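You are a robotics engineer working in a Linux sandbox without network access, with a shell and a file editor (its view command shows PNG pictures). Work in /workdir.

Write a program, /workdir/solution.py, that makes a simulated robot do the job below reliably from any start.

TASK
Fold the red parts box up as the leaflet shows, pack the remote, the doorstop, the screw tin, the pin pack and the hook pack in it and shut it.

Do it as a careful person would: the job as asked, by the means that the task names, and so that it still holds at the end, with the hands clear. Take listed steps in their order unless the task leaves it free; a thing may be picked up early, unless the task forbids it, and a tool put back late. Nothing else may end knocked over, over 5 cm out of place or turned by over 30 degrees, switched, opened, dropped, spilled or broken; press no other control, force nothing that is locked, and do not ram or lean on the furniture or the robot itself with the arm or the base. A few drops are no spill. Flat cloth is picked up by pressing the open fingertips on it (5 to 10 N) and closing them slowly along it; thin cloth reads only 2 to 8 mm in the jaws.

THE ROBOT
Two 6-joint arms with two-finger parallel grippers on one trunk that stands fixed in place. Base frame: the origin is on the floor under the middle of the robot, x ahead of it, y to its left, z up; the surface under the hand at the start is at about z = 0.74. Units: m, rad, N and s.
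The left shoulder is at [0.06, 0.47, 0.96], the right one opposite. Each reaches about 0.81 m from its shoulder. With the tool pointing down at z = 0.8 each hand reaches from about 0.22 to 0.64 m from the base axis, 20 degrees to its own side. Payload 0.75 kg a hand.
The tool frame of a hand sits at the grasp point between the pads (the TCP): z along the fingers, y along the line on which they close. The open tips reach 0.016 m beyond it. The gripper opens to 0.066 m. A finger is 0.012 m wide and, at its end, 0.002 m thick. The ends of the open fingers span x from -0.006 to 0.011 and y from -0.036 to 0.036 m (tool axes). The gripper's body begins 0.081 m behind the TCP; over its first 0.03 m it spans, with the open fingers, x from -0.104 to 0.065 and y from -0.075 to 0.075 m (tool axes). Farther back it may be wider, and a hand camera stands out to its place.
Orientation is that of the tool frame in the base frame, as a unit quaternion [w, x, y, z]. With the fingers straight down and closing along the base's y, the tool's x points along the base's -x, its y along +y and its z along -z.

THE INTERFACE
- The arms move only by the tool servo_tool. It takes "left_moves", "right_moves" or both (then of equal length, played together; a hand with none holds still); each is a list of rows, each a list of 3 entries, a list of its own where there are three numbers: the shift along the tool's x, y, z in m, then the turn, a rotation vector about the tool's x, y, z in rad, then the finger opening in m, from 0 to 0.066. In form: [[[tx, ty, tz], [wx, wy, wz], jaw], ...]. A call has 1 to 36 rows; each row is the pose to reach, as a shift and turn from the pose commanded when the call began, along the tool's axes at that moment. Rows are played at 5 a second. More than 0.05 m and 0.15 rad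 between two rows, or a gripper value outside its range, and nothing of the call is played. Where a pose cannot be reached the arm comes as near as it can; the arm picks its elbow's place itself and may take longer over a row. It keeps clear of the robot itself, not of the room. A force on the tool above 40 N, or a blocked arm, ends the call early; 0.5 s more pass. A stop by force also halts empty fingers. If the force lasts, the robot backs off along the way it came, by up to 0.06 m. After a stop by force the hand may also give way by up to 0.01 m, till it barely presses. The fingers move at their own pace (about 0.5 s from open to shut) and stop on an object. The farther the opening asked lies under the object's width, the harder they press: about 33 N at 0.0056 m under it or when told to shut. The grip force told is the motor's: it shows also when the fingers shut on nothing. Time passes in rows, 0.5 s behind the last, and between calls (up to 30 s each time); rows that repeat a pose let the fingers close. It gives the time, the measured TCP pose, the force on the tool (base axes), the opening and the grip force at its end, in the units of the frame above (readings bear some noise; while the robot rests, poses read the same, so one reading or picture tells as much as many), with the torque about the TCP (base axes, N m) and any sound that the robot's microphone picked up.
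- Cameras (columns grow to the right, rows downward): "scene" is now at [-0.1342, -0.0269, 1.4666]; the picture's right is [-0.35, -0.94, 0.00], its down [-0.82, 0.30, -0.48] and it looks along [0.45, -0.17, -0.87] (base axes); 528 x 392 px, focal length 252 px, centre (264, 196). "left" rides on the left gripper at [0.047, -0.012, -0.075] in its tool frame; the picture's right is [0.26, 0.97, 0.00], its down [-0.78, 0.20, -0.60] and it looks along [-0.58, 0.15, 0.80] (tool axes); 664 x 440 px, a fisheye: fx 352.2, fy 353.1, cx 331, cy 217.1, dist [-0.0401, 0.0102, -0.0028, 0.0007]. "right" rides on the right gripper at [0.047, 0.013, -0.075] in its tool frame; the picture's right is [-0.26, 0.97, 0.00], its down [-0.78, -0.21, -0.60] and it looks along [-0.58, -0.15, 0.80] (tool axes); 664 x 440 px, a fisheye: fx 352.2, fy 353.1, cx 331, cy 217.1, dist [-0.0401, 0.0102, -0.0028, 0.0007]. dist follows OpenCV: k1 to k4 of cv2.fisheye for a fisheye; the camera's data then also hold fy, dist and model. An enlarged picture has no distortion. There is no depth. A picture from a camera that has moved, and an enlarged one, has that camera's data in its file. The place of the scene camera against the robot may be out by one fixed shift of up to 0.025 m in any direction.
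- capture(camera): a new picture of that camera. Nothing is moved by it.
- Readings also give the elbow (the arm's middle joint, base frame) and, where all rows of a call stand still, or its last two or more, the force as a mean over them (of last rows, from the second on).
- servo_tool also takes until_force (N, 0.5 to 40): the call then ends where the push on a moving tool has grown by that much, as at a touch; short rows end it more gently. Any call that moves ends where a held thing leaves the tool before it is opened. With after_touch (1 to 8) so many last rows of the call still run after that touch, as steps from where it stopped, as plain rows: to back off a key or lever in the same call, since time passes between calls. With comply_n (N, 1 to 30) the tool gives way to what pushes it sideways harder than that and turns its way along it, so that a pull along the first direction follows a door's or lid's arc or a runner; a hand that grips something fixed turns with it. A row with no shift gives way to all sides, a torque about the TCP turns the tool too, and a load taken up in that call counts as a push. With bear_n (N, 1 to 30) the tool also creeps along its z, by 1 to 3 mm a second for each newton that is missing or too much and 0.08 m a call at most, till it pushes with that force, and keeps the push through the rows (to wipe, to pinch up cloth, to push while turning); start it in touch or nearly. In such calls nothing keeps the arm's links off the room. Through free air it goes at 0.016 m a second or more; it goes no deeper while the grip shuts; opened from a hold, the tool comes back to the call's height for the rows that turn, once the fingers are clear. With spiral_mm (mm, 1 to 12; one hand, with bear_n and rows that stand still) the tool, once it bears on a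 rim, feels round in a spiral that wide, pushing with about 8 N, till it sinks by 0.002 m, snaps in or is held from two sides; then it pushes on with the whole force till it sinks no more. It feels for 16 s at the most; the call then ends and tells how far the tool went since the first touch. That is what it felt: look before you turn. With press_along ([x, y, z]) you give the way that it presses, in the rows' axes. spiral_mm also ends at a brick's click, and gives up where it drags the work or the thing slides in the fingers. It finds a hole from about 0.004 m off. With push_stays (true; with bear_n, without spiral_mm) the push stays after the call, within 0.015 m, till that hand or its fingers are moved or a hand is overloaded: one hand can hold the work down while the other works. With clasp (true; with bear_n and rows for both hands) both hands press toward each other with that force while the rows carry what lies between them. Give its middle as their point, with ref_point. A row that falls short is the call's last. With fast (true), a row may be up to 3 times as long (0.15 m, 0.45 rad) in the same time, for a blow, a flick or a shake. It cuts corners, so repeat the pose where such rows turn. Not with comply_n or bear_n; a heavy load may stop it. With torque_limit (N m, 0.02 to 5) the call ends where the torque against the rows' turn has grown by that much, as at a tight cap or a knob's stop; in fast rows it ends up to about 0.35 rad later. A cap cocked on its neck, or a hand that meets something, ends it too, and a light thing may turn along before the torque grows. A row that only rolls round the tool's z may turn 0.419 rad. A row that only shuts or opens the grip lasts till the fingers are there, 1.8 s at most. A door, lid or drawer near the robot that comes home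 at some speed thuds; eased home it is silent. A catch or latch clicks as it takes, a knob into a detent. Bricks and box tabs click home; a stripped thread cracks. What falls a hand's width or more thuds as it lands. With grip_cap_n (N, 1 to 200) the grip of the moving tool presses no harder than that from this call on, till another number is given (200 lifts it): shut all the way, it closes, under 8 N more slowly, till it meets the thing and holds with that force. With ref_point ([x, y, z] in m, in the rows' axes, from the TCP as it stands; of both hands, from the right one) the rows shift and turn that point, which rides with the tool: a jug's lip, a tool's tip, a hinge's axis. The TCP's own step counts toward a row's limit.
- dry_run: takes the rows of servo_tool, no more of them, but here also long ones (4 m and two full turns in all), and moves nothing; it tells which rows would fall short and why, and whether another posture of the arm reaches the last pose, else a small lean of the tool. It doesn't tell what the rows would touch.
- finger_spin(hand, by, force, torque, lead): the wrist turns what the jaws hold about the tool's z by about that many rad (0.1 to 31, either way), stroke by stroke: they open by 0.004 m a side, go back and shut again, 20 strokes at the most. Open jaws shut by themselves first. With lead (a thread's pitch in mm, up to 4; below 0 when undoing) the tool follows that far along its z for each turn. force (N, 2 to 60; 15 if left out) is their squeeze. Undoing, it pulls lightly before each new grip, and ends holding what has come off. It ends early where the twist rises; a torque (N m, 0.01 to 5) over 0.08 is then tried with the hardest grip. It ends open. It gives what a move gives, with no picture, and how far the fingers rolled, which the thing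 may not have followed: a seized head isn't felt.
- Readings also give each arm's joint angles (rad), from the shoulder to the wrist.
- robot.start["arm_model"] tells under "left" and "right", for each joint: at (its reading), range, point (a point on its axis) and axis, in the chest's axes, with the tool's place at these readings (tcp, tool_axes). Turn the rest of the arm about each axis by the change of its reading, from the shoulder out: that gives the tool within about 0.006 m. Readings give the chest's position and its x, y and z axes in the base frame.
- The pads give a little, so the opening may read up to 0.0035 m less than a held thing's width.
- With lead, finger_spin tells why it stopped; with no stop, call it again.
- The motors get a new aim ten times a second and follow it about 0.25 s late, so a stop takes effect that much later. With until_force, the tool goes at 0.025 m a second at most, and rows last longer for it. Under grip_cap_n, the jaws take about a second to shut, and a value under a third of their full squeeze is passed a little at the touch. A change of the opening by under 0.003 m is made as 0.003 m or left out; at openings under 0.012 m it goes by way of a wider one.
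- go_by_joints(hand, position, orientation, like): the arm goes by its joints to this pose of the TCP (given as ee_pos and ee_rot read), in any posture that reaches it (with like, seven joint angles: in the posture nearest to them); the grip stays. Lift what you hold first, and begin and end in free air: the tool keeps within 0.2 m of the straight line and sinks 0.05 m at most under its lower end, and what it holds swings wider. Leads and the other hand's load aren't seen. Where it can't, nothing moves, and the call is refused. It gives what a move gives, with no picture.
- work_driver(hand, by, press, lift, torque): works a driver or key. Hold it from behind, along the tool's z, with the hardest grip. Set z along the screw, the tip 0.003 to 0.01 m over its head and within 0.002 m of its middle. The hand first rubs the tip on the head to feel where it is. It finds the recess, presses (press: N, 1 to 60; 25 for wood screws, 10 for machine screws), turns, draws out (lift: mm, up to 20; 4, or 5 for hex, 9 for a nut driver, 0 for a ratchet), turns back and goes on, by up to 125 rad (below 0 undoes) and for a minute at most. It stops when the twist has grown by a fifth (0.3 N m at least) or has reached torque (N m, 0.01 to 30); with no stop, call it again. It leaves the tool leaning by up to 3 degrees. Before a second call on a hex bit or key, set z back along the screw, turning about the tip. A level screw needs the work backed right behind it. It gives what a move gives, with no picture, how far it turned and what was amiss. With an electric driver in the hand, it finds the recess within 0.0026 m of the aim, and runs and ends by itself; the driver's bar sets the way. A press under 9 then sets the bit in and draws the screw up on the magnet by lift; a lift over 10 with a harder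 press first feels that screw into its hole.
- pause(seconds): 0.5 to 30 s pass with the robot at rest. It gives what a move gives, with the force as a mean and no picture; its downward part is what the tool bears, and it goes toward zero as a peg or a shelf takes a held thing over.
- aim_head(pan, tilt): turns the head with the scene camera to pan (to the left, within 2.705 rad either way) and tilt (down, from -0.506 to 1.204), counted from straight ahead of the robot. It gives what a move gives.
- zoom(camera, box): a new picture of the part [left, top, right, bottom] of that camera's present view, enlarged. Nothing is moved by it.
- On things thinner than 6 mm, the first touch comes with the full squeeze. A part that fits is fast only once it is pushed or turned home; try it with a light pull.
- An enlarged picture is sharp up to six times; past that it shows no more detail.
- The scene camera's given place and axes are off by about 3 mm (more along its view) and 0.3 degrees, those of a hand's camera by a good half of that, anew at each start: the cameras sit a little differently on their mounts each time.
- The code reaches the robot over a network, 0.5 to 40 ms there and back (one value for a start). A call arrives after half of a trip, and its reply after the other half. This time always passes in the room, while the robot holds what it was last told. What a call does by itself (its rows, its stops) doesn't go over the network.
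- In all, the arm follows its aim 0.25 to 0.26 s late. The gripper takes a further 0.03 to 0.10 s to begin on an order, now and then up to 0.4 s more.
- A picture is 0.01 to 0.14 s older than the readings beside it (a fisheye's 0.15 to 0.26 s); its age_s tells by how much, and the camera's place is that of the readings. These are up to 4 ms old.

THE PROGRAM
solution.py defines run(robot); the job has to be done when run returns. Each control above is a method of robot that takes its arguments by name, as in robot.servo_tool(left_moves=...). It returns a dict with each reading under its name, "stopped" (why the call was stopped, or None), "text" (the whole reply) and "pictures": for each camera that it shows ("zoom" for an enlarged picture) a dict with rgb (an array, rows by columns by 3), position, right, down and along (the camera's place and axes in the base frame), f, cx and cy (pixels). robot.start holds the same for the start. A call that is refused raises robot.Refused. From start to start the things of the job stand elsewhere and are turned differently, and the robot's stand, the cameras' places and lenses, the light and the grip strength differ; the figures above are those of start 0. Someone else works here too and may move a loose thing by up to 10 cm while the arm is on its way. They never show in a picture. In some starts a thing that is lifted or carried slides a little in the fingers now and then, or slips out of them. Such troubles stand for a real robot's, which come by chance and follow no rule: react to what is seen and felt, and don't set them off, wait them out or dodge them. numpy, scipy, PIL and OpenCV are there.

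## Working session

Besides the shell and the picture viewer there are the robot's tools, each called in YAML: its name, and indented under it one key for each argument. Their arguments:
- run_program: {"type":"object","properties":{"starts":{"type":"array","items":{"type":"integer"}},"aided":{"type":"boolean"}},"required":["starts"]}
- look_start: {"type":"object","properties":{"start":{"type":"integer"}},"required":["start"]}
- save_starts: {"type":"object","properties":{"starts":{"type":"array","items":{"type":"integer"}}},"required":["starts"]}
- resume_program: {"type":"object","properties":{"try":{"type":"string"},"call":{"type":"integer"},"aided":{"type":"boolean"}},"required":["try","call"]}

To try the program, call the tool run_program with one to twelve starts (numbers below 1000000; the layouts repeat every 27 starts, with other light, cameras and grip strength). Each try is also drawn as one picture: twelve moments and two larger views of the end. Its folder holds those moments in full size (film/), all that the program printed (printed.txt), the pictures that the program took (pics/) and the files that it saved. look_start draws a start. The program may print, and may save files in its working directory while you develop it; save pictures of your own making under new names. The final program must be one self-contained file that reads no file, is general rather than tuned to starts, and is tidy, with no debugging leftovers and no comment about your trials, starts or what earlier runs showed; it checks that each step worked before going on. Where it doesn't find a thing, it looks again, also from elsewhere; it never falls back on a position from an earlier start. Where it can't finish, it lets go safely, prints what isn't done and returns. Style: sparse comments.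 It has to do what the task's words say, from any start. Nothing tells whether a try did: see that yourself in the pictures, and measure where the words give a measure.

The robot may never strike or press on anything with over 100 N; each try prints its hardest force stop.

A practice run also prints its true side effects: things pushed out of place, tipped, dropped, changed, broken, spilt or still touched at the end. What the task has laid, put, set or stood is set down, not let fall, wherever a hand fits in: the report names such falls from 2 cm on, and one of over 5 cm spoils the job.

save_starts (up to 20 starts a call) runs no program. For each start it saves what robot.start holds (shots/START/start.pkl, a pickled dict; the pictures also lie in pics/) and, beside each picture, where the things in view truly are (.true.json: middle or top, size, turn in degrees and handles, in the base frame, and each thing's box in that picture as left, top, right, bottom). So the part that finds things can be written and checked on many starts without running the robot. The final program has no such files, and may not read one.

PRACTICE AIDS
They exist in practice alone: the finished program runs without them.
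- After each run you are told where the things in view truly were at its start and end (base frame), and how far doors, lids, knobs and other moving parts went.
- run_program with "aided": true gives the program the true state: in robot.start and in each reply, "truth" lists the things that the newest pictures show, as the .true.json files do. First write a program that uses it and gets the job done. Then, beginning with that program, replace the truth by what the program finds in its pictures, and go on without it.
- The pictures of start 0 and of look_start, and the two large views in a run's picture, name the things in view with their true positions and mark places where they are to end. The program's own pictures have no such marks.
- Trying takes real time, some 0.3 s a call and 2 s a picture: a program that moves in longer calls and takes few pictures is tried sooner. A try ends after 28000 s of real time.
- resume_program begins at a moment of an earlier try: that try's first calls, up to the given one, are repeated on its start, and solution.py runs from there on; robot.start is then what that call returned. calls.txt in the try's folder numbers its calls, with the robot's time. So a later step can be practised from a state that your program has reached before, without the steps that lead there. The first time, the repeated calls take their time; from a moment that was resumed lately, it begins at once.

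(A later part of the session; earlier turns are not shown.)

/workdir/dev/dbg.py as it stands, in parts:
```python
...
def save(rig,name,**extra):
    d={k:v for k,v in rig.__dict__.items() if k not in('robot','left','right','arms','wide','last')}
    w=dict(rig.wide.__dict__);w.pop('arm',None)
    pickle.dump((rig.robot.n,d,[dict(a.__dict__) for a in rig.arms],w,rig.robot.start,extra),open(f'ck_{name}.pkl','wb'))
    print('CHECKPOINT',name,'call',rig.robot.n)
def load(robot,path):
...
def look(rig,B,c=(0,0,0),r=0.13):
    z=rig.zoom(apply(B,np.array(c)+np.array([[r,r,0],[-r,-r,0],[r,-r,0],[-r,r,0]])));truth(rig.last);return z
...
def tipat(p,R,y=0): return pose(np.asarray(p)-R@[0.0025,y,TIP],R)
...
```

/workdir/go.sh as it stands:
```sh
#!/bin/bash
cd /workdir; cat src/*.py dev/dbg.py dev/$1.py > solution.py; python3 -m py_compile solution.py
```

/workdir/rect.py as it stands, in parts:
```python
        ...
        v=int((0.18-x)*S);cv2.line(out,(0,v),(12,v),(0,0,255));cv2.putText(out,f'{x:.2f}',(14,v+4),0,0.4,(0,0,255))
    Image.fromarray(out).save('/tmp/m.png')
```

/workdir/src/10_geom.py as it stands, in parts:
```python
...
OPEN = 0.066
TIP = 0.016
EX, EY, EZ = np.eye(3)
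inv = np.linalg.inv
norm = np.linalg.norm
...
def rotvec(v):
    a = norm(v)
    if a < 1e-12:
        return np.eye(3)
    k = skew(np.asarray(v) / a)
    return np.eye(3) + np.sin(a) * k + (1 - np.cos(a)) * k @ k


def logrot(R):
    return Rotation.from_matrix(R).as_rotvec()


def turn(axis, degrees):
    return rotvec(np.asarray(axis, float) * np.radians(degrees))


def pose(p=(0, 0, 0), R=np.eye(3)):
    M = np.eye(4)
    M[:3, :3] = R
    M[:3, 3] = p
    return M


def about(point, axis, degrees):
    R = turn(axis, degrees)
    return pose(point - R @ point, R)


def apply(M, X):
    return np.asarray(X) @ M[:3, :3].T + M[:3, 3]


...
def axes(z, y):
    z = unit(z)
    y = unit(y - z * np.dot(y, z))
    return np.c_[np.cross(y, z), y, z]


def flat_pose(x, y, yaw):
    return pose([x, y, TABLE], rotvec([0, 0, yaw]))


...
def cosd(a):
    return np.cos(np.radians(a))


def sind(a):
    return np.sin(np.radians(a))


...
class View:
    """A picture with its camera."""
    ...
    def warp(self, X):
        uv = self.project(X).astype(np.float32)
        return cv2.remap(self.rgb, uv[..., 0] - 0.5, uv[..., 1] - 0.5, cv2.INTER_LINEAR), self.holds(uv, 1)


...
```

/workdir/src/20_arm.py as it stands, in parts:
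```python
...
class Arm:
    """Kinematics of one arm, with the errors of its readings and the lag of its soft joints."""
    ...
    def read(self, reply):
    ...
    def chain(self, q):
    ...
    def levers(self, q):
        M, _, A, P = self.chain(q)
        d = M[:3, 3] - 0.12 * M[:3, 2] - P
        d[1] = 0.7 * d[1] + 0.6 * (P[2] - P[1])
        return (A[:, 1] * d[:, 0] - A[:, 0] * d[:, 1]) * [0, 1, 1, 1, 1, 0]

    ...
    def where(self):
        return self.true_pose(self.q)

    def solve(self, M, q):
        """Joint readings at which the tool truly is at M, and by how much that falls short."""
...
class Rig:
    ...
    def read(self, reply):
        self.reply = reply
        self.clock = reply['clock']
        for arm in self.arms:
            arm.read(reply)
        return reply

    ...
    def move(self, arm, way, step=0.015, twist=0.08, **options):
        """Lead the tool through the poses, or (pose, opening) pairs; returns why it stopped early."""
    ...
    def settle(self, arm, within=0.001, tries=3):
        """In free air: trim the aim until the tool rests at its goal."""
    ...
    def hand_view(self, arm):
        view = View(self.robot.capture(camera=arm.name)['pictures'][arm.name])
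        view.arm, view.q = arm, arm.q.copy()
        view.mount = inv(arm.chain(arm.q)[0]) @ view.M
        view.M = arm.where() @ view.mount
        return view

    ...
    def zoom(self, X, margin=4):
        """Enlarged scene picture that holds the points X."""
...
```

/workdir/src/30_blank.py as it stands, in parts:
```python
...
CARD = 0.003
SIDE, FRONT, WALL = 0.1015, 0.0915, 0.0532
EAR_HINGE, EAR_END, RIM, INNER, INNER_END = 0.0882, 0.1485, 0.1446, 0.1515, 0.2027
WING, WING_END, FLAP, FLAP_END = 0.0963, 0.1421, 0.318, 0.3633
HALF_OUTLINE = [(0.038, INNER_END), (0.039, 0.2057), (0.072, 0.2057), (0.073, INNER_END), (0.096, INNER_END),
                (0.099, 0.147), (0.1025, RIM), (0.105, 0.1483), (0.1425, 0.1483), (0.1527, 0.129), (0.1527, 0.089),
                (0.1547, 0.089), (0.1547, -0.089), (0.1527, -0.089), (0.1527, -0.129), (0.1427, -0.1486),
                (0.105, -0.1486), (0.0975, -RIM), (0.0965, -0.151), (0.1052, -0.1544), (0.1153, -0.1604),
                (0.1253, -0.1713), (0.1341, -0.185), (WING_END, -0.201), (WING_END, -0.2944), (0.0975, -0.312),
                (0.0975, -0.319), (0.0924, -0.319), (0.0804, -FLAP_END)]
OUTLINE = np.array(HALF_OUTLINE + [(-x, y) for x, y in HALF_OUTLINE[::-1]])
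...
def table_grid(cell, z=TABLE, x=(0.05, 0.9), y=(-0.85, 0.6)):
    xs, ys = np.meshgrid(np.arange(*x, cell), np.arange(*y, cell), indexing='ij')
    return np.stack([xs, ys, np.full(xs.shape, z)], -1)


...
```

resume_program:
  try: "007_start4"
  call: 33
  aided: true

```text
start 4: the program ran to its end; ended at 81 s after 21 calls; force stops 0; side effects: none; picture: runs/018_start4/film.png
truly, at the start (base frame, m): red parts box middle [0.404, -0.175, 0.741], turned 174.0 degrees; remote middle [0.368, 0.081, 0.749], turned 91.0 degrees; red parts box inside top [0.404, -0.177, 0.743], turned 174.0 degrees; doorstop middle [0.33, 0.168, 0.751], turned -145.0 degrees; screw tin middle [0.478, 0.163, 0.75], turned -118.0 degrees; pin pack middle [0.584, 0.048, 0.75], turned 72.0 degrees; hook pack middle [0.697, 0.181, 0.75], turned 92.0 degrees; red parts box right side middle [0.277, -0.162, 0.741], turned to 0.0 degrees (shut 90.0, open 0.0); red parts box right front ear middle [0.289, -0.045, 0.741], turned to -0.0 degrees (shut 90.0, open 0.0); red parts box front wall middle [0.416, -0.057, 0.741], turned to -0.0 degrees (shut 90.0, open 0.0); red parts box right back ear middle [0.265, -0.279, 0.741], turned to 0.0 degrees (shut 90.0, open 0.0); red parts box back wall middle [0.393, -0.293, 0.741], turned to -0.0 degrees (shut 90.0, open 0.0); red parts box wall top middle [0.419, -0.027, 0.741], turned to -0.0 degrees (shut 90.0, open 0.0); red parts box inner wall middle [0.422, 0.002, 0.741], turned to -0.0 degrees (shut 90.0, open 0.0); red parts box left side middle [0.532, -0.188, 0.741], turned to 0.0 degrees (shut 90.0, open 0.0); red parts box left front ear middle [0.544, -0.071, 0.741], turned to -0.0 degrees (shut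 90.0, open 0.0)
truly, at the end (base frame, m): red parts box middle [0.421, -0.173, 0.742], turned 175.0 degrees; remote middle [0.368, 0.081, 0.749], turned 91.0 degrees; red parts box inside top [0.421, -0.175, 0.743], turned 175.0 degrees; doorstop middle [0.33, 0.168, 0.751], turned -145.0 degrees; screw tin middle [0.478, 0.163, 0.75], turned -118.0 degrees; pin pack middle [0.584, 0.048, 0.75], turned 72.0 degrees; hook pack middle [0.697, 0.181, 0.75], turned 92.0 degrees; red parts box right side middle [0.296, -0.163, 0.753], turned to 26.6 degrees (shut 90.0, open 0.0); red parts box right back ear middle [0.287, -0.28, 0.753], turned to -0.0 degrees (shut 90.0, open 0.0); red parts box right front ear middle [0.306, -0.045, 0.753], turned to -0.0 degrees (shut 90.0, open 0.0); red parts box back wall middle [0.412, -0.291, 0.742], turned to -0.0 degrees (shut 90.0, open 0.0); red parts box front wall middle [0.431, -0.055, 0.742], turned to -0.0 degrees (shut 90.0, open 0.0); red parts box wall top middle [0.433, -0.025, 0.741], turned to 0.0 degrees (shut 90.0, open 0.0); red parts box inner wall middle [0.436, 0.004, 0.742], turned to 0.0 degrees (shut 90.0, open 0.0); red parts box right lid wing middle [0.285, -0.397, 0.742], turned to 0.0 degrees (shut 90.0, open 0.0); red parts box left side middle [0.549, -0.183, 0.742], turned to 0.0 degrees (shut 90.0, open 0.0)
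truly, parts that move: red parts box right side turns from 90 (shut) to 0 (open) degrees: 0 at the start, 0 to 57.7 on the way, 26.6 at the end; red parts box right front ear turns from 90 (shut) to 0 (open) degrees: -0 at the start, -0 to -0 on the way, -0 at the end; red parts box front wall turns from 90 (shut) to 0 (open) degrees: -0 at the start, -0 to 0.1 on the way, -0 at the end; red parts box right back ear turns from 90 (shut) to 0 (open) degrees: 0 at the start, 0 to 0.1 on the way, -0 at the end; red parts box back wall turns from 90 (shut) to 0 (open) degrees: -0 at the start, -0 to 0.1 on the way, -0 at the end; red parts box wall top turns from 90 (shut) to 0 (open) degrees: -0 at the start, -0 to -0 on the way, 0 at the end; red parts box inner wall turns from 90 (shut) to 0 (open) degrees: -0 at the start, -0 to -0 on the way, 0 at the end; red parts box left side turns from 90 (shut) to 0 (open) degrees: 0 at the start, 0 to 0 on the way, 0 at the end
k     t=43 r tip [-127.5    2.2   -0.2] off [1.  4.7 7.4] rot [ 1.  -0.5 -0.5] F [1.4 3.9 8.2] w 0.0655 0.1
   TRUTH box [0.409, -0.171, 0.741] yaw 174.0 tilt 0; right side=10
pinch    t=44 r tip [-124.4    1.8   -0.6] off [2.1 4.3 7.4] rot [ 1.1 -0.8  0. ] F [ 0.5 -0.4  7.5] w 0.0549 6.8
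   TRUTH box [0.408, -0.171, 0.741] yaw 174.0 tilt 0; right side=10
roll45   t=47 r tip [-117.7    2.9   21.2] off [-4.3  5.4  8.8] rot [1.  0.1 0.9] F [-11.5  -6.8  15. ] w 0.049 6.4
   TRUTH box [0.408, -0.171, 0.741] yaw 174.0 tilt 0; right side=58
open     t=48 r tip [-121.1    3.9   26.7] off [-2.7  6.4  9.3] rot [1.2 0.3 0.3] F [5.5 6.2 7.3] w 0.0641 0.0
   TRUTH box [0.409, -0.171, 0.741] yaw 174.0 tilt 0; right side=25
back     t=50 r tip [-130.2    4.6   -0. ] off [-1.7  7.1  7.6] rot [ 1.1 -0.5 -0.1] F [0.9 6.2 5.9] w 0.0655 0.0
   TRUTH box [0.41, -0.171, 0.741] yaw 174.0 tilt 0; right side=25
CHECKPOINT up call 43
   TRUTH box [0.41, -0.171, 0.741] yaw 174.0 tilt 0; right side=25
close0   t=52 r tip [-124.     4.1    0.6] off [-3.5  6.6  7.6] rot [ 0.5 -0.4  0.3] F [-10.4  -8.5  18.9] w 0.0493 0.1
   TRUTH box [0.409, -0.17, 0.741] yaw 174.0 tilt 0; right side=25
close3   t=53 r tip [-120.7    6.     2.2] off [-5.2  8.5  8. ] rot [ 1.1 -0.3  0.8] F [-10.5  -8.   19.7] w 0.0445 18.1
   TRUTH box [0.411, -0.17, 0.741] yaw 174.0 tilt 0; right side=29
close8   t=54 r tip [-117.2    8.2    6.4] off [-6.8 10.7 11.1] rot [ 1.3 -0.3  0.5] F [-13.8  -9.   25.1] w 0.04 23.8
   TRUTH box [0.415, -0.168, 0.741] yaw 174.0 tilt 0; right side=36
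close15  t=56 r tip [-110.4   10.5   10.9] off [-5.3 13.  14.9] rot [ 1.5 -0.5  0.6] F [-13.3  -7.6  27.6] w 0.037 24.7
   TRUTH box [0.421, -0.166, 0.741] yaw 174.0 tilt 0; right side=45
close25  t=57 r tip [-108.    10.5   15.2] off [-7.2 13.  19.1] rot [ 1.5 -0.4  0.6] F [-15.6 -10.5  33.1] w 0.037 24.8
   TRUTH box [0.421, -0.166, 0.741] yaw 174.0 tilt 0; right side=56
   TRUTH box [0.421, -0.166, 0.741] yaw 174.0 tilt 0; right side=56
open     t=59 r tip [-110.9    7.9    7.3] off [ 4.3 10.4 10.6] rot [ 1.8 -1.3  0. ] F [6.7 8.6 5.7] w 0.0412 3.0
   TRUTH box [0.423, -0.167, 0.741] yaw 174.0 tilt 0; right side=34
lift     t=61 r tip [-115.2   -3.    78.6] off [ 0.3 -0.5 -1.4] rot [-0.1 -0.2 -0.1] F [ 6.4  8.7 -4.8] w 0.0398 0.1
   TRUTH box [0.421, -0.173, 0.742] yaw 175.0 tilt 0; right side=27
   TRUTH box [0.421, -0.173, 0.742] yaw 175.0 tilt 0; right side=27
   TRUTH box [0.421, -0.173, 0.742] yaw 175.0 tilt 0; right side=27
```

```bash
cd /workdir; head -9 runs/018_start4/printed.txt
```

```text
touch    t=35 r tip [-127.5   -3.    -0.4] off [ 1.  -0.5  7.7] rot [ 0.1 -0.1 -0.8] F [-6.5 -9.3 25.1] w 0.0652 0.0
pinch    t=36 r tip [-124.1   -0.9   -0.7] off [2.4 1.6 7.4] rot [ 0.5 -0.5 -0.9] F [ -7.3 -10.6  23.2] w 0.0596 7.1
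   TRUTH box [0.406, -0.173, 0.741] yaw 174.0 tilt 0
roll24   t=40 r tip [-120.3    0.9   13.9] off [1.5 3.4 8.5] rot [ 0.3  0.1 -1. ] F [-9.3 -9.5 19.5] w 0.0574 7.8
   TRUTH box [0.408, -0.172, 0.741] yaw 174.0 tilt 0; right side=30
open     t=41 r tip [-124.9    1.9   15. ] off [0.7 4.4 8. ] rot [ 1.  -0.3 -0.1] F [5.4 5.3 8. ] w 0.065 0.1
   TRUTH box [0.409, -0.171, 0.741] yaw 174.0 tilt 0; right side=10
back     t=43 r tip [-127.5    2.2   -0.2] off [1.  4.7 7.4] rot [ 1.  -0.5 -0.5] F [1.4 3.9 8.2] w 0.0655 0.1
   TRUTH box [0.409, -0.171, 0.741] yaw 174.0 tilt 0; right side=10
```

```bash
cd /workdir; cat > dev/e5.py <<'E'
def run(robot):
    rig,e=load(robot,'/workdir/runs/018_start4/ck_up.pkl');L,R=rig.arms;B=e['B']
    R0=axes(-EZ,EX)
    def P(tilt,z,x=-.094,jaw=OPEN,cmd=None): return (B@tipat([x,0.0,z],turn(EY,tilt)@R0,jaw/2+.0015),jaw if cmd is None else cmd)
    def S(t):
        s=[f"{x['now']:.1f}" for x in rig.reply['truth'] if x['name'].endswith('right side')]
        print(t,'wall',s,'w',R.width,R.squeeze,'F',R.force,'inner tip',np.round(1000*apply(inv(B)@R.where(),[.0025,R.width/2+.0015,TIP]),1),[x['centre'] for x in rig.reply['truth'] if x['name'].endswith('box')])
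    Z=-.006
    look(rig,B,(-.08,0,0),.1)
    for top,hold in ((45,0),(45,25),(50,0)):
        R.jaw=0
        rig.move(R,[P(-1,Z,jaw=.055,cmd=0)]*5,grip_cap_n=8);S('pinch');w=R.width
        for a,b in ((0,15),(15,30),(30,top)):
            rig.move(R,[P(t,Z,jaw=R.width,cmd=0) for t in np.linspace(a,b,5)],twist=.1);S(f'roll{b}')
        if hold: rig.read(rig.robot.pause(seconds=hold));S('held')
        R.jaw=R.width
        rig.move(R,[P(top,Z,jaw=.06)],step=.003,grip_cap_n=200);S('open')
        rig.move(R,[P(-1,Z,jaw=.06)]);S('back')
    save(rig,'up',B=B)
    look(rig,B,(-.08,0,0),.1)
E
./go.sh e5
```

```text
(no output)
```

resume_program:
  try: "018_start4"
  call: 43
  aided: true

```text
start 4: the program ran to its end; ended at 111 s after 21 calls; force stops 0; side effects: parts box is still touched; picture: runs/019_start4/film.png
truly, at the start (base frame, m): red parts box middle [0.404, -0.175, 0.741], turned 174.0 degrees; remote middle [0.368, 0.081, 0.749], turned 91.0 degrees; red parts box inside top [0.404, -0.177, 0.743], turned 174.0 degrees; doorstop middle [0.33, 0.168, 0.751], turned -145.0 degrees; screw tin middle [0.478, 0.163, 0.75], turned -118.0 degrees; pin pack middle [0.584, 0.048, 0.75], turned 72.0 degrees; hook pack middle [0.697, 0.181, 0.75], turned 92.0 degrees; red parts box right side middle [0.277, -0.162, 0.741], turned to 0.0 degrees (shut 90.0, open 0.0); red parts box right front ear middle [0.289, -0.045, 0.741], turned to -0.0 degrees (shut 90.0, open 0.0); red parts box front wall middle [0.416, -0.057, 0.741], turned to -0.0 degrees (shut 90.0, open 0.0); red parts box right back ear middle [0.265, -0.279, 0.741], turned to 0.0 degrees (shut 90.0, open 0.0); red parts box back wall middle [0.393, -0.293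, 0.741], turned to -0.0 degrees (shut 90.0, open 0.0); red parts box wall top middle [0.419, -0.027, 0.741], turned to -0.0 degrees (shut 90.0, open 0.0); red parts box inner wall middle [0.422, 0.002, 0.741], turned to -0.0 degrees (shut 90.0, open 0.0); red parts box left side middle [0.532, -0.188, 0.741], turned to 0.0 degrees (shut 90.0, open 0.0); red parts box left front ear middle [0.544, -0.071, 0.741], turned to -0.0 degrees (shut 90.0, open 0.0)
truly, at the end (base frame, m): red parts box middle [0.411, -0.167, 0.741], turned 175.0 degrees; remote middle [0.368, 0.081, 0.749], turned 91.0 degrees; red parts box inside top [0.411, -0.169, 0.743], turned 175.0 degrees; doorstop middle [0.33, 0.168, 0.751], turned -145.0 degrees; screw tin middle [0.478, 0.163, 0.75], turned -118.0 degrees; pin pack middle [0.584, 0.048, 0.75], turned 72.0 degrees; hook pack middle [0.697, 0.181, 0.75], turned 92.0 degrees; red parts box right side middle [0.304, -0.159, 0.767], turned to 77.1 degrees (shut 90.0, open 0.0); red parts box right back ear middle [0.295, -0.276, 0.767], turned to 0.0 degrees (shut 90.0, open 0.0); red parts box right front ear middle [0.314, -0.041, 0.767], turned to 0.0 degrees (shut 90.0, open 0.0); red parts box back wall middle [0.402, -0.285, 0.742], turned to 0.0 degrees (shut 90.0, open 0.0); red parts box front wall middle [0.421, -0.049, 0.742], turned to 0.0 degrees (shut 90.0, open 0.0); red parts box wall top middle [0.423, -0.019, 0.742], turned to -0.0 degrees (shut 90.0, open 0.0); red parts box inner wall middle [0.425, 0.01, 0.742], turned to -0.0 degrees (shut 90.0, open 0.0); red parts box right lid wing middle [0.275, -0.392, 0.742], turned to 0.0 degrees (shut 90.0, open 0.0); red parts box left side middle [0.539, -0.177,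 0.742], turned to 0.1 degrees (shut 90.0, open 0.0)
truly, parts that move: red parts box right side turns from 90 (shut) to 0 (open) degrees: 0 at the start, 0 to 132.5 on the way, 77.1 at the end; red parts box right front ear turns from 90 (shut) to 0 (open) degrees: -0 at the start, -0 to -0 on the way, 0 at the end; red parts box front wall turns from 90 (shut) to 0 (open) degrees: -0 at the start, -0 to 0.1 on the way, 0 at the end; red parts box right back ear turns from 90 (shut) to 0 (open) degrees: 0 at the start, 0 to 0.1 on the way, 0 at the end; red parts box back wall turns from 90 (shut) to 0 (open) degrees: -0 at the start, -0 to 0.1 on the way, 0 at the end; red parts box wall top turns from 90 (shut) to 0 (open) degrees: -0 at the start, -0 to -0 on the way, -0 at the end; red parts box inner wall turns from 90 (shut) to 0 (open) degrees: -0 at the start, -0 to -0 on the way, -0 at the end; red parts box left side turns from 90 (shut) to 0 (open) degrees: 0 at the start, 0 to 0.1 on the way, 0.1 at the end
   TRUTH box [0.41, -0.171, 0.741] yaw 174.0 tilt 0; right side=25
pinch wall ['24.9'] w 0.0454 3.8 F [-2.8 -3.7  4.5] inner tip [-95.7   4.2   0.7] [[0.412, -0.172, 0.741]]
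roll15 wall ['43.6'] w 0.0437 6.9 F [-7.2 -6.6 14.3] inner tip [-95.5   6.4   1.5] [[0.412, -0.172, 0.741]]
roll30 wall ['59.2'] w 0.0431 6.8 F [-6.9 -5.1 13.6] inner tip [-95.5   6.7   2.1] [[0.412, -0.172, 0.741]]
roll45 wall ['75.2'] w 0.042 6.9 F [-8.8 -5.7 14.9] inner tip [-95.1   6.3   3.2] [[0.412, -0.172, 0.741]]
open wall ['35.9'] w 0.0588 0.1 F [8.5 8.5 3.6] inner tip [-94.1   7.3   2.9] [[0.412, -0.172, 0.741]]
back wall ['35.9'] w 0.0596 0.1 F [5.4 6.8 2.1] inner tip [-93.7   6.6   0.8] [[0.412, -0.172, 0.741]]
pinch wall ['36.9'] w 0.0392 5.3 F [-2.6 -4.9 13.8] inner tip [-97.8   4.    0.9] [[0.409, -0.172, 0.741]]
roll15 wall ['73.9'] w 0.0241 4.5 F [-3.1 -4.2  9.3] inner tip [-97.8   4.2   1.4] [[0.408, -0.172, 0.741]]
roll30 wall ['108.7'] w 0.0073 2.6 F [-5.6 -6.1  6.9] inner tip [-98.9   3.3   2.5] [[0.406, -0.172, 0.741]]
roll45 wall ['129.0'] w 0.0028 11.0 F [-12.9  -6.4  12.7] inner tip [-98.8   3.9   2.6] [[0.406, -0.171, 0.741]]
held wall ['129.2'] w 0.0028 10.9 F [-5.1 -2.1 11.3] inner tip [-97.5   4.8   2.6] [[0.407, -0.171, 0.741]]
open wall ['76.6'] w 0.0588 0.1 F [10.1  8.2  4.2] inner tip [-93.3   6.4   2.7] [[0.411, -0.169, 0.741]]
back wall ['76.6'] w 0.0599 0.0 F [5.5 8.3 1.9] inner tip [-92.7   6.3   0.8] [[0.411, -0.169, 0.741]]
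pinch wall ['76.5'] w 0.0392 0.0 F [-2.1 -3.8  6.5] inner tip [-97.1   4.3   0.8] [[0.409, -0.169, 0.741]]
roll15 wall ['86.1'] w 0.0143 1.0 F [-3.9 -3.6  6. ] inner tip [-102.4    3.2    1.5] [[0.403, -0.169, 0.741]]
roll30 wall ['113.9'] w 0.0028 9.2 F [-9.8 -6.4  9.5] inner tip [-103.2    4.1    2.1] [[0.402, -0.169, 0.741]]
roll50 wall ['132.5'] w 0.0031 9.6 F [-11.7  -7.1  15.3] inner tip [-97.2   6.3   3. ] [[0.408, -0.168, 0.741]]
open wall ['77.1'] w 0.0588 0.0 F [10.2  6.7  3.5] inner tip [-93.2   7.    2.9] [[0.411, -0.167, 0.741]]
back wall ['77.1'] w 0.0599 0.1 F [4.  6.1 2.5] inner tip [-93.2   6.8   0.9] [[0.411, -0.167, 0.741]]
CHECKPOINT up call 63
   TRUTH box [0.411, -0.167, 0.741] yaw 175.0 tilt 0; right side=77
```

```bash
cd /workdir; python3 -c "import mujoco" 2>&1 | tail -1; ls runs/005*/; cat > /tmp/k.py <<'E'
import pickle,glob,numpy as np
exec(open('/workdir/src/10_geom.py').read());exec(open('/workdir/src/20_arm.py').read())
np.set_printoptions(precision=3,suppress=True,linewidth=200)
for f in sorted(glob.glob('/workdir/runs/005*/log.pkl')):
    model,truth,log=pickle.load(open(f,'rb'))
    for h in('right','left'):
        X=[];T=[];G=[]
        for hh,r,prev,M,pic in log:
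            if hh!=h: continue
            st=dict(r,arm_model=model);a=Arm(h,st)
            q=a.q;qc,miss=a.solve(M,q)
            J=a.chain(q)[1];tau=J.T@np.r_[r[h+'_ft_force'],r[h+'_wrist_torque']]
            X.append(qc-q);T.append(tau);G.append(a.levers(q))
        X,T,G=map(np.array,(X,T,G))
        o=[]
        for j in range(6):
            A=np.c_[T[:,j],G[:,j],np.ones(len(X))]
            c=np.linalg.lstsq(A,X[:,j],rcond=None)[0];res=X[:,j]-A@c
            o.append(f"k={-1/c[0]:.0f} g={c[1]:.3f} sd{X[:,j].std()*1e3:.1f}/{res.std()*1e3:.1f} tau{T[:,j].std():.2f}")
        print(f[-18:-8],h[0],' | '.join(o))
E
python3 /tmp/k.py
```

```text
runs/005_start18/:
calls.txt
film
film.png
log.pkl
pics
printed.txt
solution.py

runs/005_start4/:
calls.txt
film
film.png
log.pkl
pics
printed.txt
solution.py

runs/005_start9/:
calls.txt
film
film.png
log.pkl
pics
printed.txt
solution.py
05_start18 r k=697 g=0.000 sd3.0/2.9 tau0.55 | k=-593 g=-0.011 sd10.2/10.0 tau0.83 | k=398 g=-0.040 sd9.2/4.6 tau2.99 | k=622 g=-0.124 sd4.6/3.7 tau0.27 | k=-1060 g=-0.044 sd5.0/4.6 tau1.83 | k=-67 g=0.000 sd5.2/5.2 tau0.04
05_start18 l k=1414 g=0.000 sd2.5/2.4 tau0.89 | k=301 g=0.036 sd12.1/11.4 tau1.17 | k=347 g=-0.041 sd10.8/5.8 tau3.08 | k=234 g=-0.087 sd5.2/4.6 tau0.21 | k=-879 g=-0.129 sd6.2/5.4 tau2.23 | k=-18 g=0.000 sd6.0/5.4 tau0.05
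005_start4 r k=1057 g=0.000 sd3.2/3.1 tau0.71 | k=-238 g=-0.051 sd12.8/10.9 tau0.76 | k=398 g=0.014 sd8.5/3.8 tau3.06 | k=883 g=-0.127 sd4.6/4.0 tau0.23 | k=-685 g=-0.144 sd5.6/4.3 tau1.91 | k=-205 g=0.000 sd5.0/5.0 tau0.05
005_start4 l k=1394 g=0.000 sd3.3/3.3 tau0.68 | k=-2544 g=-0.019 sd13.3/13.2 tau1.19 | k=511 g=-0.078 sd8.6/5.3 tau3.17 | k=-407 g=-0.160 sd7.8/7.4 tau0.19 | k=-1030 g=-0.140 sd5.6/4.9 tau2.38 | k=-36 g=0.000 sd7.7/7.6 tau0.05
005_start9 r k=4368 g=0.000 sd2.9/2.9 tau0.70 | k=34544 g=-0.005 sd10.2/10.2 tau0.88 | k=404 g=-0.068 sd8.5/3.5 tau2.98 | k=563 g=-0.178 sd5.2/3.9 tau0.21 | k=-1785 g=-0.065 sd4.7/4.4 tau1.83 | k=-3038 g=0.000 sd5.6/5.6 tau0.05
005_start9 l k=-6983 g=0.000 sd3.1/3.1 tau0.91 | k=-294 g=-0.005 sd14.5/14.0 tau1.10 | k=413 g=-0.039 sd9.6/4.7 tau3.38 | k=495 g=-0.105 sd4.8/4.3 tau0.21 | k=-1192 g=-0.185 sd5.7/4.9 tau2.72 | k=-45 g=0.000 sd4.8/4.6 tau0.06
```

```bash
cd /workdir; cat > /tmp/top.py <<'E'
import pickle,glob,numpy as np,json
from PIL import Image
exec(open('/workdir/src/10_geom.py').read());exec(open('/workdir/src/20_arm.py').read());exec(open('/workdir/src/30_blank.py').read())
P=pickle.load(open('/workdir/dev/poses.pkl','rb'))
tiles=[]
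for s in range(20):
    st=pickle.load(open(f'/workdir/shots/{s}/start.pkl','rb'))
    v=View(st['pictures']['scene']);c=.004
    g=table_grid(c,x=(.08,.92),y=(-.9,.5));rgb,seen=v.warp(g)
    im=np.ascontiguousarray(rgb[::-1,::-1])
    def px(p): return np.int32(np.c_[(0.5-p[:,1])/c,(.92-p[:,0])/c])
    B=flat_pose(*P[s]);cv2.polylines(im,[px(apply(B,np.c_[OUTLINE,0*OUTLINE[:,0]]))],True,(255,255,0),1)
    for t in json.load(open(f'/workdir/shots/{s}/pics/000_scene.true.json'))['things']:
        if 'size' in t and 'centre' in t and 'box' not in t['name']:
            M=flat_pose(*t['centre'][:2],np.radians(t['yaw']));a,b=t['size'][:2]
            cv2.polylines(im,[px(apply(M,np.array([[a,b,0],[a,-b,0],[-a,-b,0],[-a,b,0]])/2))],True,(0,255,0) if t['name'] in('remote','doorstop','screw tin','pin pack','hook pack') else (255,0,255),1)
    cv2.putText(im,str(s),(3,14),0,.5,(255,255,255),2)
    cv2.circle(im,tuple(px(np.array([[.06,-.47]]))[0]),int(.6/c),(0,255,255),1);cv2.circle(im,tuple(px(np.array([[.06,.47]]))[0]),int(.6/c),(0,255,255),1)
    tiles.append(im)
Image.fromarray(np.concatenate([np.concatenate(tiles[i:i+5],1) for i in range(0,20,5)])).save('/tmp/m.png')
E
python3 /tmp/top.py
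```

```text
(no output)
```

View /tmp/m.png

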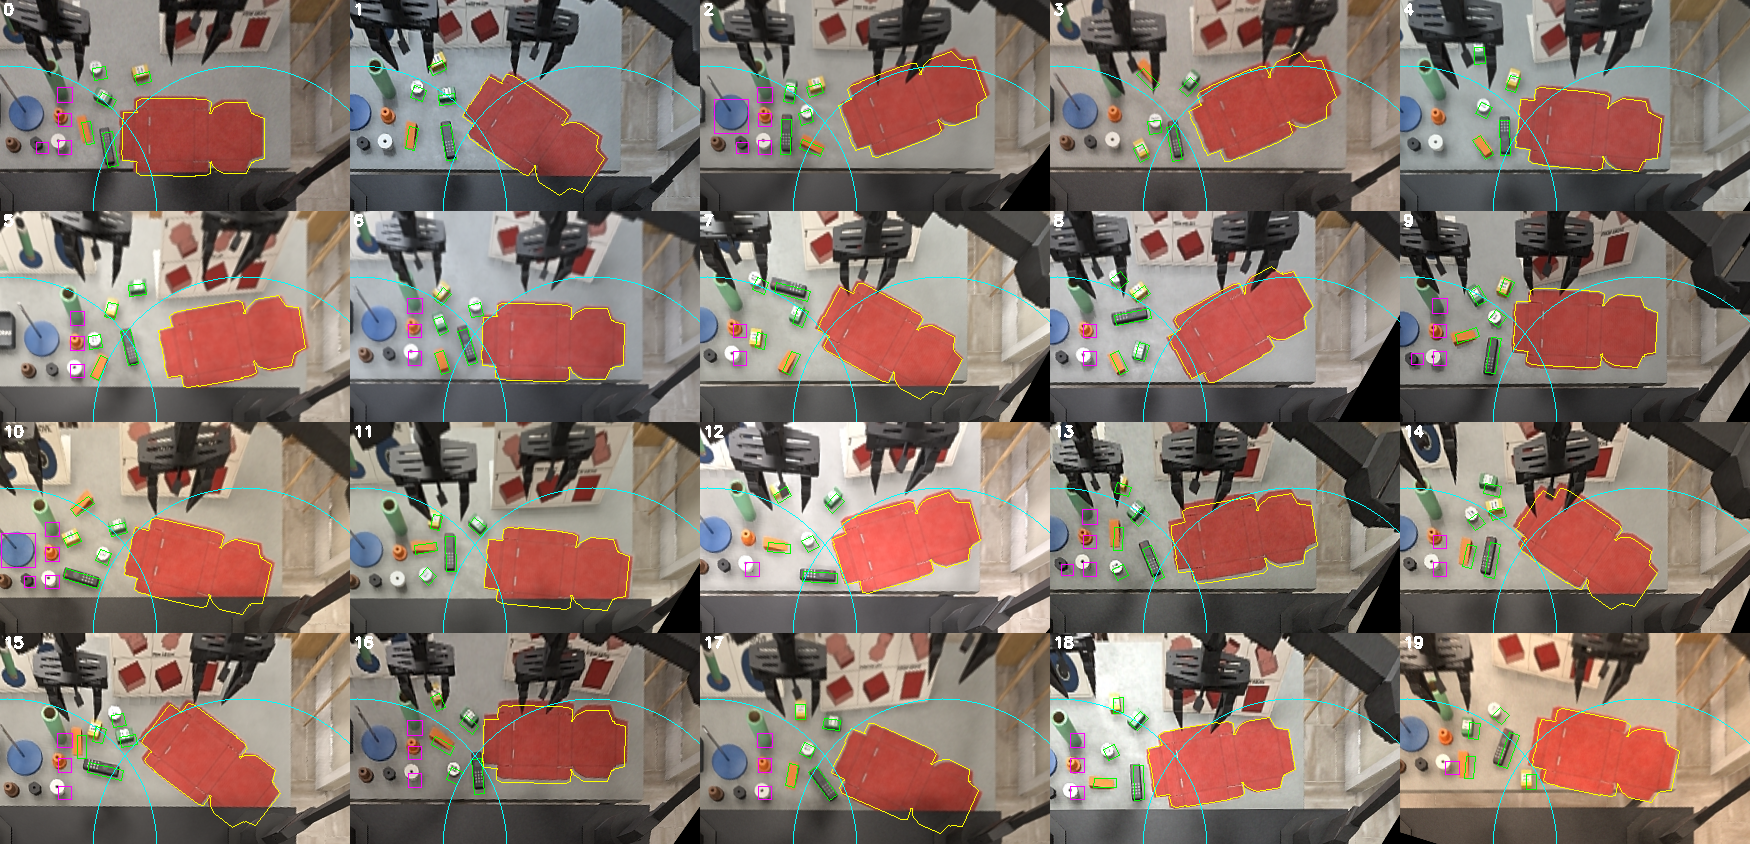

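```bash
cd /workdir; cat > src/40_box.py <<'E'


def mirrored(points):
    return points + [(-x, y) for x, y in points[::-1]]


def panel_table():
    """name: parent, a point of its crease, the way from there to its free edge, its corners; all as it lies flat."""
    table = {
        'floor': (None, (0, 0), (0, 1), mirrored([(SIDE, FRONT), (SIDE, -FRONT)])),
        'front': ('floor', (0, FRONT), (0, 1), mirrored([(0.1025, RIM), (0.1025, FRONT)])),
        'top': ('front', (0, RIM), (0, 1), mirrored([(0.099, INNER), (0.099, RIM)])),
        'inner': ('top', (0, INNER), (0, 1), mirrored(HALF_OUTLINE[:5] + [(0.099, INNER)])),
        'back': ('floor', (0, -FRONT), (0, -1), mirrored([(0.1025, -FRONT), (0.1025, -RIM)])),
        'lid': ('back', (0, -RIM), (0, -1), mirrored([(0.0975, -RIM), (0.0975, -FLAP)])),
        'flap': ('lid', (0, -FLAP), (0, -1), mirrored([(0.0924, -FLAP), (0.0804, -FLAP_END)]))}
    ear = [(0.105, EAR_HINGE), (0.105, EAR_END), (0.1425, EAR_END), (0.1527, 0.129), (0.1527, EAR_HINGE)]
    side = [(SIDE, 0.089), (SIDE + WALL, 0.089), (SIDE + WALL, -0.089), (SIDE, -0.089)]
    wing = HALF_OUTLINE[19:27]
    for name, s in (('near', -1), ('far', 1)):
        table[name] = ('floor', (s * SIDE, 0), (s, 0), [(s * x, y) for x, y in side][::s])
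        table[name + ' wing'] = ('lid', (s * WING, -0.248), (s, 0), [(s * x, y) for x, y in wing][::s])
        for end, e in (('front', 1), ('back', -1)):
            table[f'{name} {end} ear'] = (name, (s * 0.128, e * EAR_HINGE), (0, e),
                                          [(s * x, e * y) for x, y in ear][::s * e])
    return {name: (parent, np.array([*at, CARD / 2]), np.array([*out, 0.]), np.array(corners))
            for name, (parent, at, out, corners) in table.items()}


PANELS = panel_table()


class Box:
    """Pose of the floor and angles of the creases, in degrees."""

    def __init__(self, B):
        self.B = B
        self.angle = dict.fromkeys(PANELS, 0.)

    def frames(self):
        frames = {None: self.B}
        for name, (parent, at, out, _) in PANELS.items():
            frames[name] = frames[parent] @ about(at, np.cross(out, EZ), self.angle[name])
        return frames

    def crease(self, name):
        """Frame on a crease: x along it, y toward the unfolded panel, z off the parent's inner face."""
        parent, at, out, _ = PANELS[name]
        return self.frames()[parent] @ pose(at, np.c_[np.cross(out, EZ), out, EZ])
E
cat > src/50_fold.py <<'E'


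GAP = 0.003
PAD_SLOPE = np.tan(np.radians(5.5))
SLIDES = 44
MAX_LEAN = 48


def profile(name, angle):
    """Corners of a folded panel's cross-section in its crease's frame: outer face, and inner end."""
    links = [(INNER - RIM, angle / 2), (INNER_END - INNER, angle)] if name == 'top' else [(LENGTH[name], angle)]
    p, outer = np.zeros(2), []
    for length, a in links:
        way, off = np.array([cosd(a), sind(a)]), CARD / 2 * np.array([sind(a), -cosd(a)])
        outer += [p + off + way * t for t in np.linspace(0, length, int(length / 0.0005))]
        p = p + way * length
    return np.array(outer), p - off


LENGTH = {'near': WALL, 'far': WALL, 'front': WALL + 0.005, 'near wing': WING_END - WING, 'far wing': WING_END - WING,
          'flap': FLAP_END - FLAP}


def in_hand(points, inset, lean):
    """Across and up the fingers, from the tip that stands on the parent panel."""
    p = points - [-inset, CARD / 2 + 0.003 * max(sind(lean), 0)]
    up = p @ [-sind(lean), cosd(lean)]
    return p @ [cosd(lean), sind(lean)], up


def gap_for(name, angle, inset, lean):
    outer, end = profile(name, angle)
    across, up = in_hand(np.r_[outer, [end]], inset, lean)
    return np.max((across - up * PAD_SLOPE)[up > min(0, up.max() - 1e-4)])


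def folding_way(name, rest, inset, target):
    """(angle, lean, gap, sticks) for one finger standing inside a crease while the other takes the panel over."""
    bite = in_hand(profile(name, rest)[1], inset, -2)[1]
    leans = np.arange(-2, 70, 0.25)
    radius = min(0.65 * inset, 0.03)
    way = []
    for angle in np.linspace(rest, target, int((target - rest) / 4) + 2):
        end = profile(name, angle)[1]
        sticking = leans[np.argmin([abs(in_hand(end, inset, lean)[1] - bite) for lean in leans])]
        on_face = np.degrees(np.arctan2(radius * sind(angle), inset + radius * cosd(angle)))
        lean = min(sticking, MAX_LEAN, on_face if angle - on_face > SLIDES + 15 else angle - SLIDES + 15)
        lean = min(sticking, MAX_LEAN, max(on_face, min(angle - SLIDES, way[-1][1] if way else 0)))if angle - min(sticking, MAX_LEAN) > SLIDES - 4 or (way and not way[-1][3]) else sticking
        across, up = in_hand(end, inset, lean)
        if lean > MAX_LEAN or across + up * PAD_SLOPE < 0.002:
            break
        way.append((angle, lean, gap_for(name, angle, inset, lean), lean == sticking))
    return way
E
cat > /tmp/t.py <<'E'
import glob
for f in sorted(glob.glob('/workdir/src/*.py')): exec(open(f).read())
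for name,rest,d,t in [('near',0,.01,150),('near',10,.013,150),('near',23,.02,150),('near',36,.026,150),('near',77,.055,150),('top',0,.006,180),('top',20,.011,180),('top',30,.016,180),('top',70,.045,180)]:
    w=folding_way(name,rest,d,t)
    print(name,rest,d,' '.join(f"{a:.0f}/{l:.0f}/{g*1000:.0f}{'s' if s else ''}" for a,l,g,s in w[::2]+w[-1:]))
E
python3 /tmp/t.py
```

```text
near 0 0.01 0/-2/63s 8/4/63s 16/11/62s 24/17/61s 32/24/60s 39/30/59s 47/37/58s 55/44/56s 59/48/56s
near 10 0.013 10/-2/65s 18/4/64s 26/10/63s 33/16/62s 41/22/61s 49/28/60s 57/34/58s 64/41/56s 72/48/54s 72/48/54s
near 23 0.02 23/-2/67s 31/4/66s 39/9/64s 47/14/62s 55/19/60s 63/25/58s 71/27/54 79/29/49 86/32/45 94/34/39 102/36/34 110/38/28 118/40/22 126/40/16 134/41/13 138/41/12
near 36 0.026 36/-2/66s 44/3/64s 52/7/61s 60/12/59s 67/16/56s 75/20/52s 83/24/48s 91/28/44s 99/32/39s 107/35/35s 115/38/29s 122/40/23 130/41/19 134/41/18
near 77 0.055 77/-2/62s 85/-1/57s 92/-2/57s 100/-2/56s 108/-2/56s 115/-2/56s 123/-2/56s 131/-2/56s 138/-2/56s 146/-2/56s 150/-2/56s
top 0 0.006 0/-2/64s 8/4/64s 16/11/63s 23/17/62s 31/24/62s 39/30/61s 47/37/59s 55/44/58s 59/48/58s
top 20 0.011 20/-2/64s 28/4/63s 36/10/62s 43/16/61s 51/21/60s 59/27/58s 67/33/56s 75/40/54s 82/46/52s 82/46/52s
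top 30 0.016 30/-2/64s 38/4/63s 46/9/61s 54/14/59s 62/19/57s 69/24/55s 77/29/52 85/32/47 93/34/43 101/36/37 109/38/32 117/39/26 125/40/19 133/41/17 141/41/16 141/41/16
top 70 0.045 70/-2/63s 78/-0/57s 86/1/51s 94/1/51s 101/0/51s 109/-2/50s 117/-2/49s 125/-2/49s 133/-2/48s 141/-2/48s 149/-2/47s 152/-1/47s
```

```bash
cd /workdir; python3 - <<'E'
s=open('src/50_fold.py').read()
s=s[:s.index('def folding_way')]+'''def folding_way(name, rest, inset, target):
    """(angle, lean, gap, sticks) for one finger standing inside a crease while the other takes the panel over."""
    bite = in_hand(profile(name, rest)[1], inset, -2)[1]
    radius = min(0.8 * inset, 0.03)
    way, lean, sticks = [], -2, True
    angles, step = np.linspace(rest, target, int((target - rest) / 4) + 2, retstep=True)
    for angle in angles:
        end = profile(name, angle)[1]
        sticks = sticks and angle - lean < SLIDES + step
        if sticks:
            lean = min(np.arange(lean, lean + 8, 0.25), key=lambda a: abs(in_hand(end, inset, a)[1] - bite))
        elif way:
            on_face = np.degrees(np.arctan2(radius * sind(angle), inset + radius * cosd(angle)))
            lean = min(on_face if angle > 100 else max(on_face, lean), lean + step, MAX_LEAN)
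        across, up = in_hand(end, inset, lean)
        if lean > MAX_LEAN or across + up * PAD_SLOPE < 0.002:
            break
        way.append((angle, lean, gap_for(name, angle, inset, lean), sticks))
    return way


def give(arm, p):
    """How far the soft arm yields to one newton from below."""
    return 0.0024 * norm(p[:2] - arm.points[1][:2]) ** 2


def stand(C, inset, lean, gap, rise, flip):
    """The hand with one fingertip at inset inside the crease C."""
    R = turn(EX, lean) @ axes(-EZ, flip * EY)
    tip = np.array([0, -inset, CARD / 2 + 0.003 * max(sind(lean), 0) + rise])
    return C @ pose(tip - R @ [0.0025, -flip * gap / 2, TIP], R)


def crease_once(rig, arm, C, name, rest, target, flip, tilt=-1.9):
    wide = OPEN + GAP
    inset = min(wide - 0.005 - gap_for(name, rest, 0, 0), 0.056)
    rig.move(arm, [(stand(C, inset - 0.001, tilt, wide, 0.065, flip), OPEN), stand(C, inset - 0.001, tilt, wide, 0.008, flip)],
             step=0.01, grip_cap_n=200)
    rig.settle(arm)
    sink = -0.0015 - 18 * give(arm, C[:3, 3])
    rig.move(arm, [stand(C, inset, tilt, wide, sink, flip)], step=0.002)
    S(rig, arm, C, 'touch', flip)
    gap = gap_for(name, rest, inset, tilt)
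    arm.jaw = gap - GAP - 0.008
    rig.move(arm, [stand(C, inset, tilt, gap, sink, flip)] * 5, grip_cap_n=8)
    S(rig, arm, C, f'pinch {gap - GAP:.4f}', flip)
    way = folding_way(name, rest, inset, target)
    rows = [(stand(C, inset, lean, gap, sink, flip), max(gap - GAP - (0.006 if sticks else 0.001), 0)) for angle, lean, gap, sticks in way[1:]]
    for k in range(0, len(rows), 8):
        rig.move(arm, rows[k:k + 8], step=0.006, twist=0.06)
        S(rig, arm, C, 'want %.0f/%.0f/%.4f' % (*way[1:][k:k + 8][-1][:2], way[1:][k:k + 8][-1][2] - GAP), flip)
    back = [(stand(C, inset, lean, gap + 0.004, sink / 2, flip), min(gap - GAP + 0.004, OPEN)) for angle, lean, gap, sticks in way[::-2] if angle > way[-1][0] / 2]
    rig.move(arm, back + [(stand(C, inset, 5, wide, sink / 2, flip), OPEN)], step=0.01, twist=0.1, grip_cap_n=200)
    rig.move(arm, [stand(C, inset - 0.002, 0, wide, 0.075, flip)])
    S(rig, arm, C, 'left', flip)
'''
open('src/50_fold.py','w').write(s)
E
python3 /tmp/t.py; cat >> dev/dbg.py <<'E'
TN={'right side':'near','left side':'far','front wall':'front','wall top':'top','inner wall':'inner','back wall':'back','lid':'lid','lid flap':'flap','right lid wing':'near wing','left lid wing':'far wing'}
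for a,b in(('right','near'),('left','far')):
    for e_ in('front','back'): TN[f'{a} {e_} ear']=f'{b} {e_} ear'
def angs(r): return {TN[t['name'][14:]]:t['now'] for t in r.get('truth',[]) if 'now' in t and t['name'][14:] in TN}
def tstr(r):
    b=[f"{t['centre']} {t['yaw']-180 if t['yaw']>0 else t['yaw']+180:.0f}/{t['tilt']}" for t in r.get('truth',[]) if t['name']=='red parts box']
    return ' '.join(b)+' '+' '.join(f"{''.join(w[0] for w in k.split()) if ' ' in k else k}={v:.0f}" for k,v in angs(r).items() if abs(v)>.5)
def S(rig,arm,C,tag,flip=1):
    p=apply(inv(C)@arm.where(),[.0025,-flip*(arm.width+GAP)/2,TIP]);d=np.degrees(logrot(arm.where()[:3,:3]@arm.goal[:3,:3].T))@C[:3,:3]
    print(f"{tag:22s} anchor",np.round(p*1000,1),'rot',np.round(d,1),'Fz',arm.force[2],'w',arm.width,arm.squeeze,'|',tstr(rig.reply))
def true_box(rig,box):
    look_at=apply(box.B,[[.16,.2,0],[-.16,-.37,0],[.16,-.37,0],[-.16,.2,0]])
    rig.zoom(look_at);r=rig.last;box.angle.update(angs(r))
    P=[];Q=[]
    for t in r['truth']:
        n=TN.get(t['name'][14:])
        if t['name']=='red parts box': P.append([0,0]);Q.append(t['centre'][:2]);yaw=np.radians(t['yaw']-180)
        elif n in('near','far','front','back'): P.append(PANELS[n][1][:2]);Q.append(t['pivot'][:2])
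    P,Q=np.array(P),np.array(Q)
    if len(P)>2:
        a,b=P-P.mean(0),Q-Q.mean(0);yaw=np.arctan2((a[:,0]*b[:,1]-a[:,1]*b[:,0]).sum(),(a*b).sum())
    c=Q.mean(0)-rotvec([0,0,yaw])[:2,:2]@P.mean(0)
    box.B=flat_pose(*c,yaw);return box
E
cat > dev/e7.py <<'E'
def run(robot):
    rig,e=load(robot,'/workdir/runs/007_start4/ck_cal.pkl');L,R=rig.arms;box=Box(e['B'])
    for k in range(4):
        true_box(rig,box)
        if box.angle['near']>82: break
        crease_once(rig,R,box.crease('near'),'near',box.angle['near'],147,-1)
    save(rig,'near',B=box.B,angle=box.angle)
E
./go.sh e7
```

```text
near 0 0.01 0/-2/63s 8/4/63s 16/11/62s 24/17/61s 32/24/60s 39/30/59s 47/37/58s 55/44/56s 59/48/56s
near 10 0.013 10/-2/65s 18/4/64s 26/10/63s 33/16/62s 41/22/61s 49/28/60s 57/34/58s 64/41/56s 72/48/54s 72/48/54s
near 23 0.02 23/-2/67s 31/4/66s 39/9/64s 47/14/62s 55/19/60s 63/25/58s 71/30/55s 79/36/52s 86/38/48 94/40/43 102/43/38 110/46/33 118/48/27 126/48/20 134/48/13 142/48/11 146/48/10
near 36 0.026 36/-2/66s 44/3/64s 52/7/61s 60/15/61 67/23/60 75/31/58 83/36/54 91/39/50 99/42/45 107/45/40 115/47/34 122/48/28 130/48/20 138/48/16 146/48/13 150/48/11
near 77 0.055 77/-2/62 85/6/62 92/13/61 100/21/59 108/29/56 115/33/51 123/33/46 131/33/41 138/31/37 146/29/33 150/27/31
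top 0 0.006 0/-2/64s 8/4/64s 16/11/63s 23/17/62s 31/24/62s 39/30/61s 47/37/59s 55/44/58s 59/48/58s
top 20 0.011 20/-2/64s 28/4/63s 36/10/62s 43/16/61s 51/21/60s 59/27/58s 67/33/56s 75/40/54s 82/46/52s 82/46/52s
top 30 0.016 30/-2/64s 38/4/63s 46/9/61s 54/14/59s 62/19/57s 69/24/55s 77/32/53 85/37/50 93/40/46 101/43/42 109/46/37 117/48/31 125/48/24 133/48/17 141/48/15 148/48/13 152/48/13
top 70 0.045 70/-2/63 78/6/63 86/14/63 94/22/61 101/29/59 109/37/56 117/40/50 125/41/43 133/42/38 141/41/34 149/39/30 156/34/27 164/27/26 164/27/26
```

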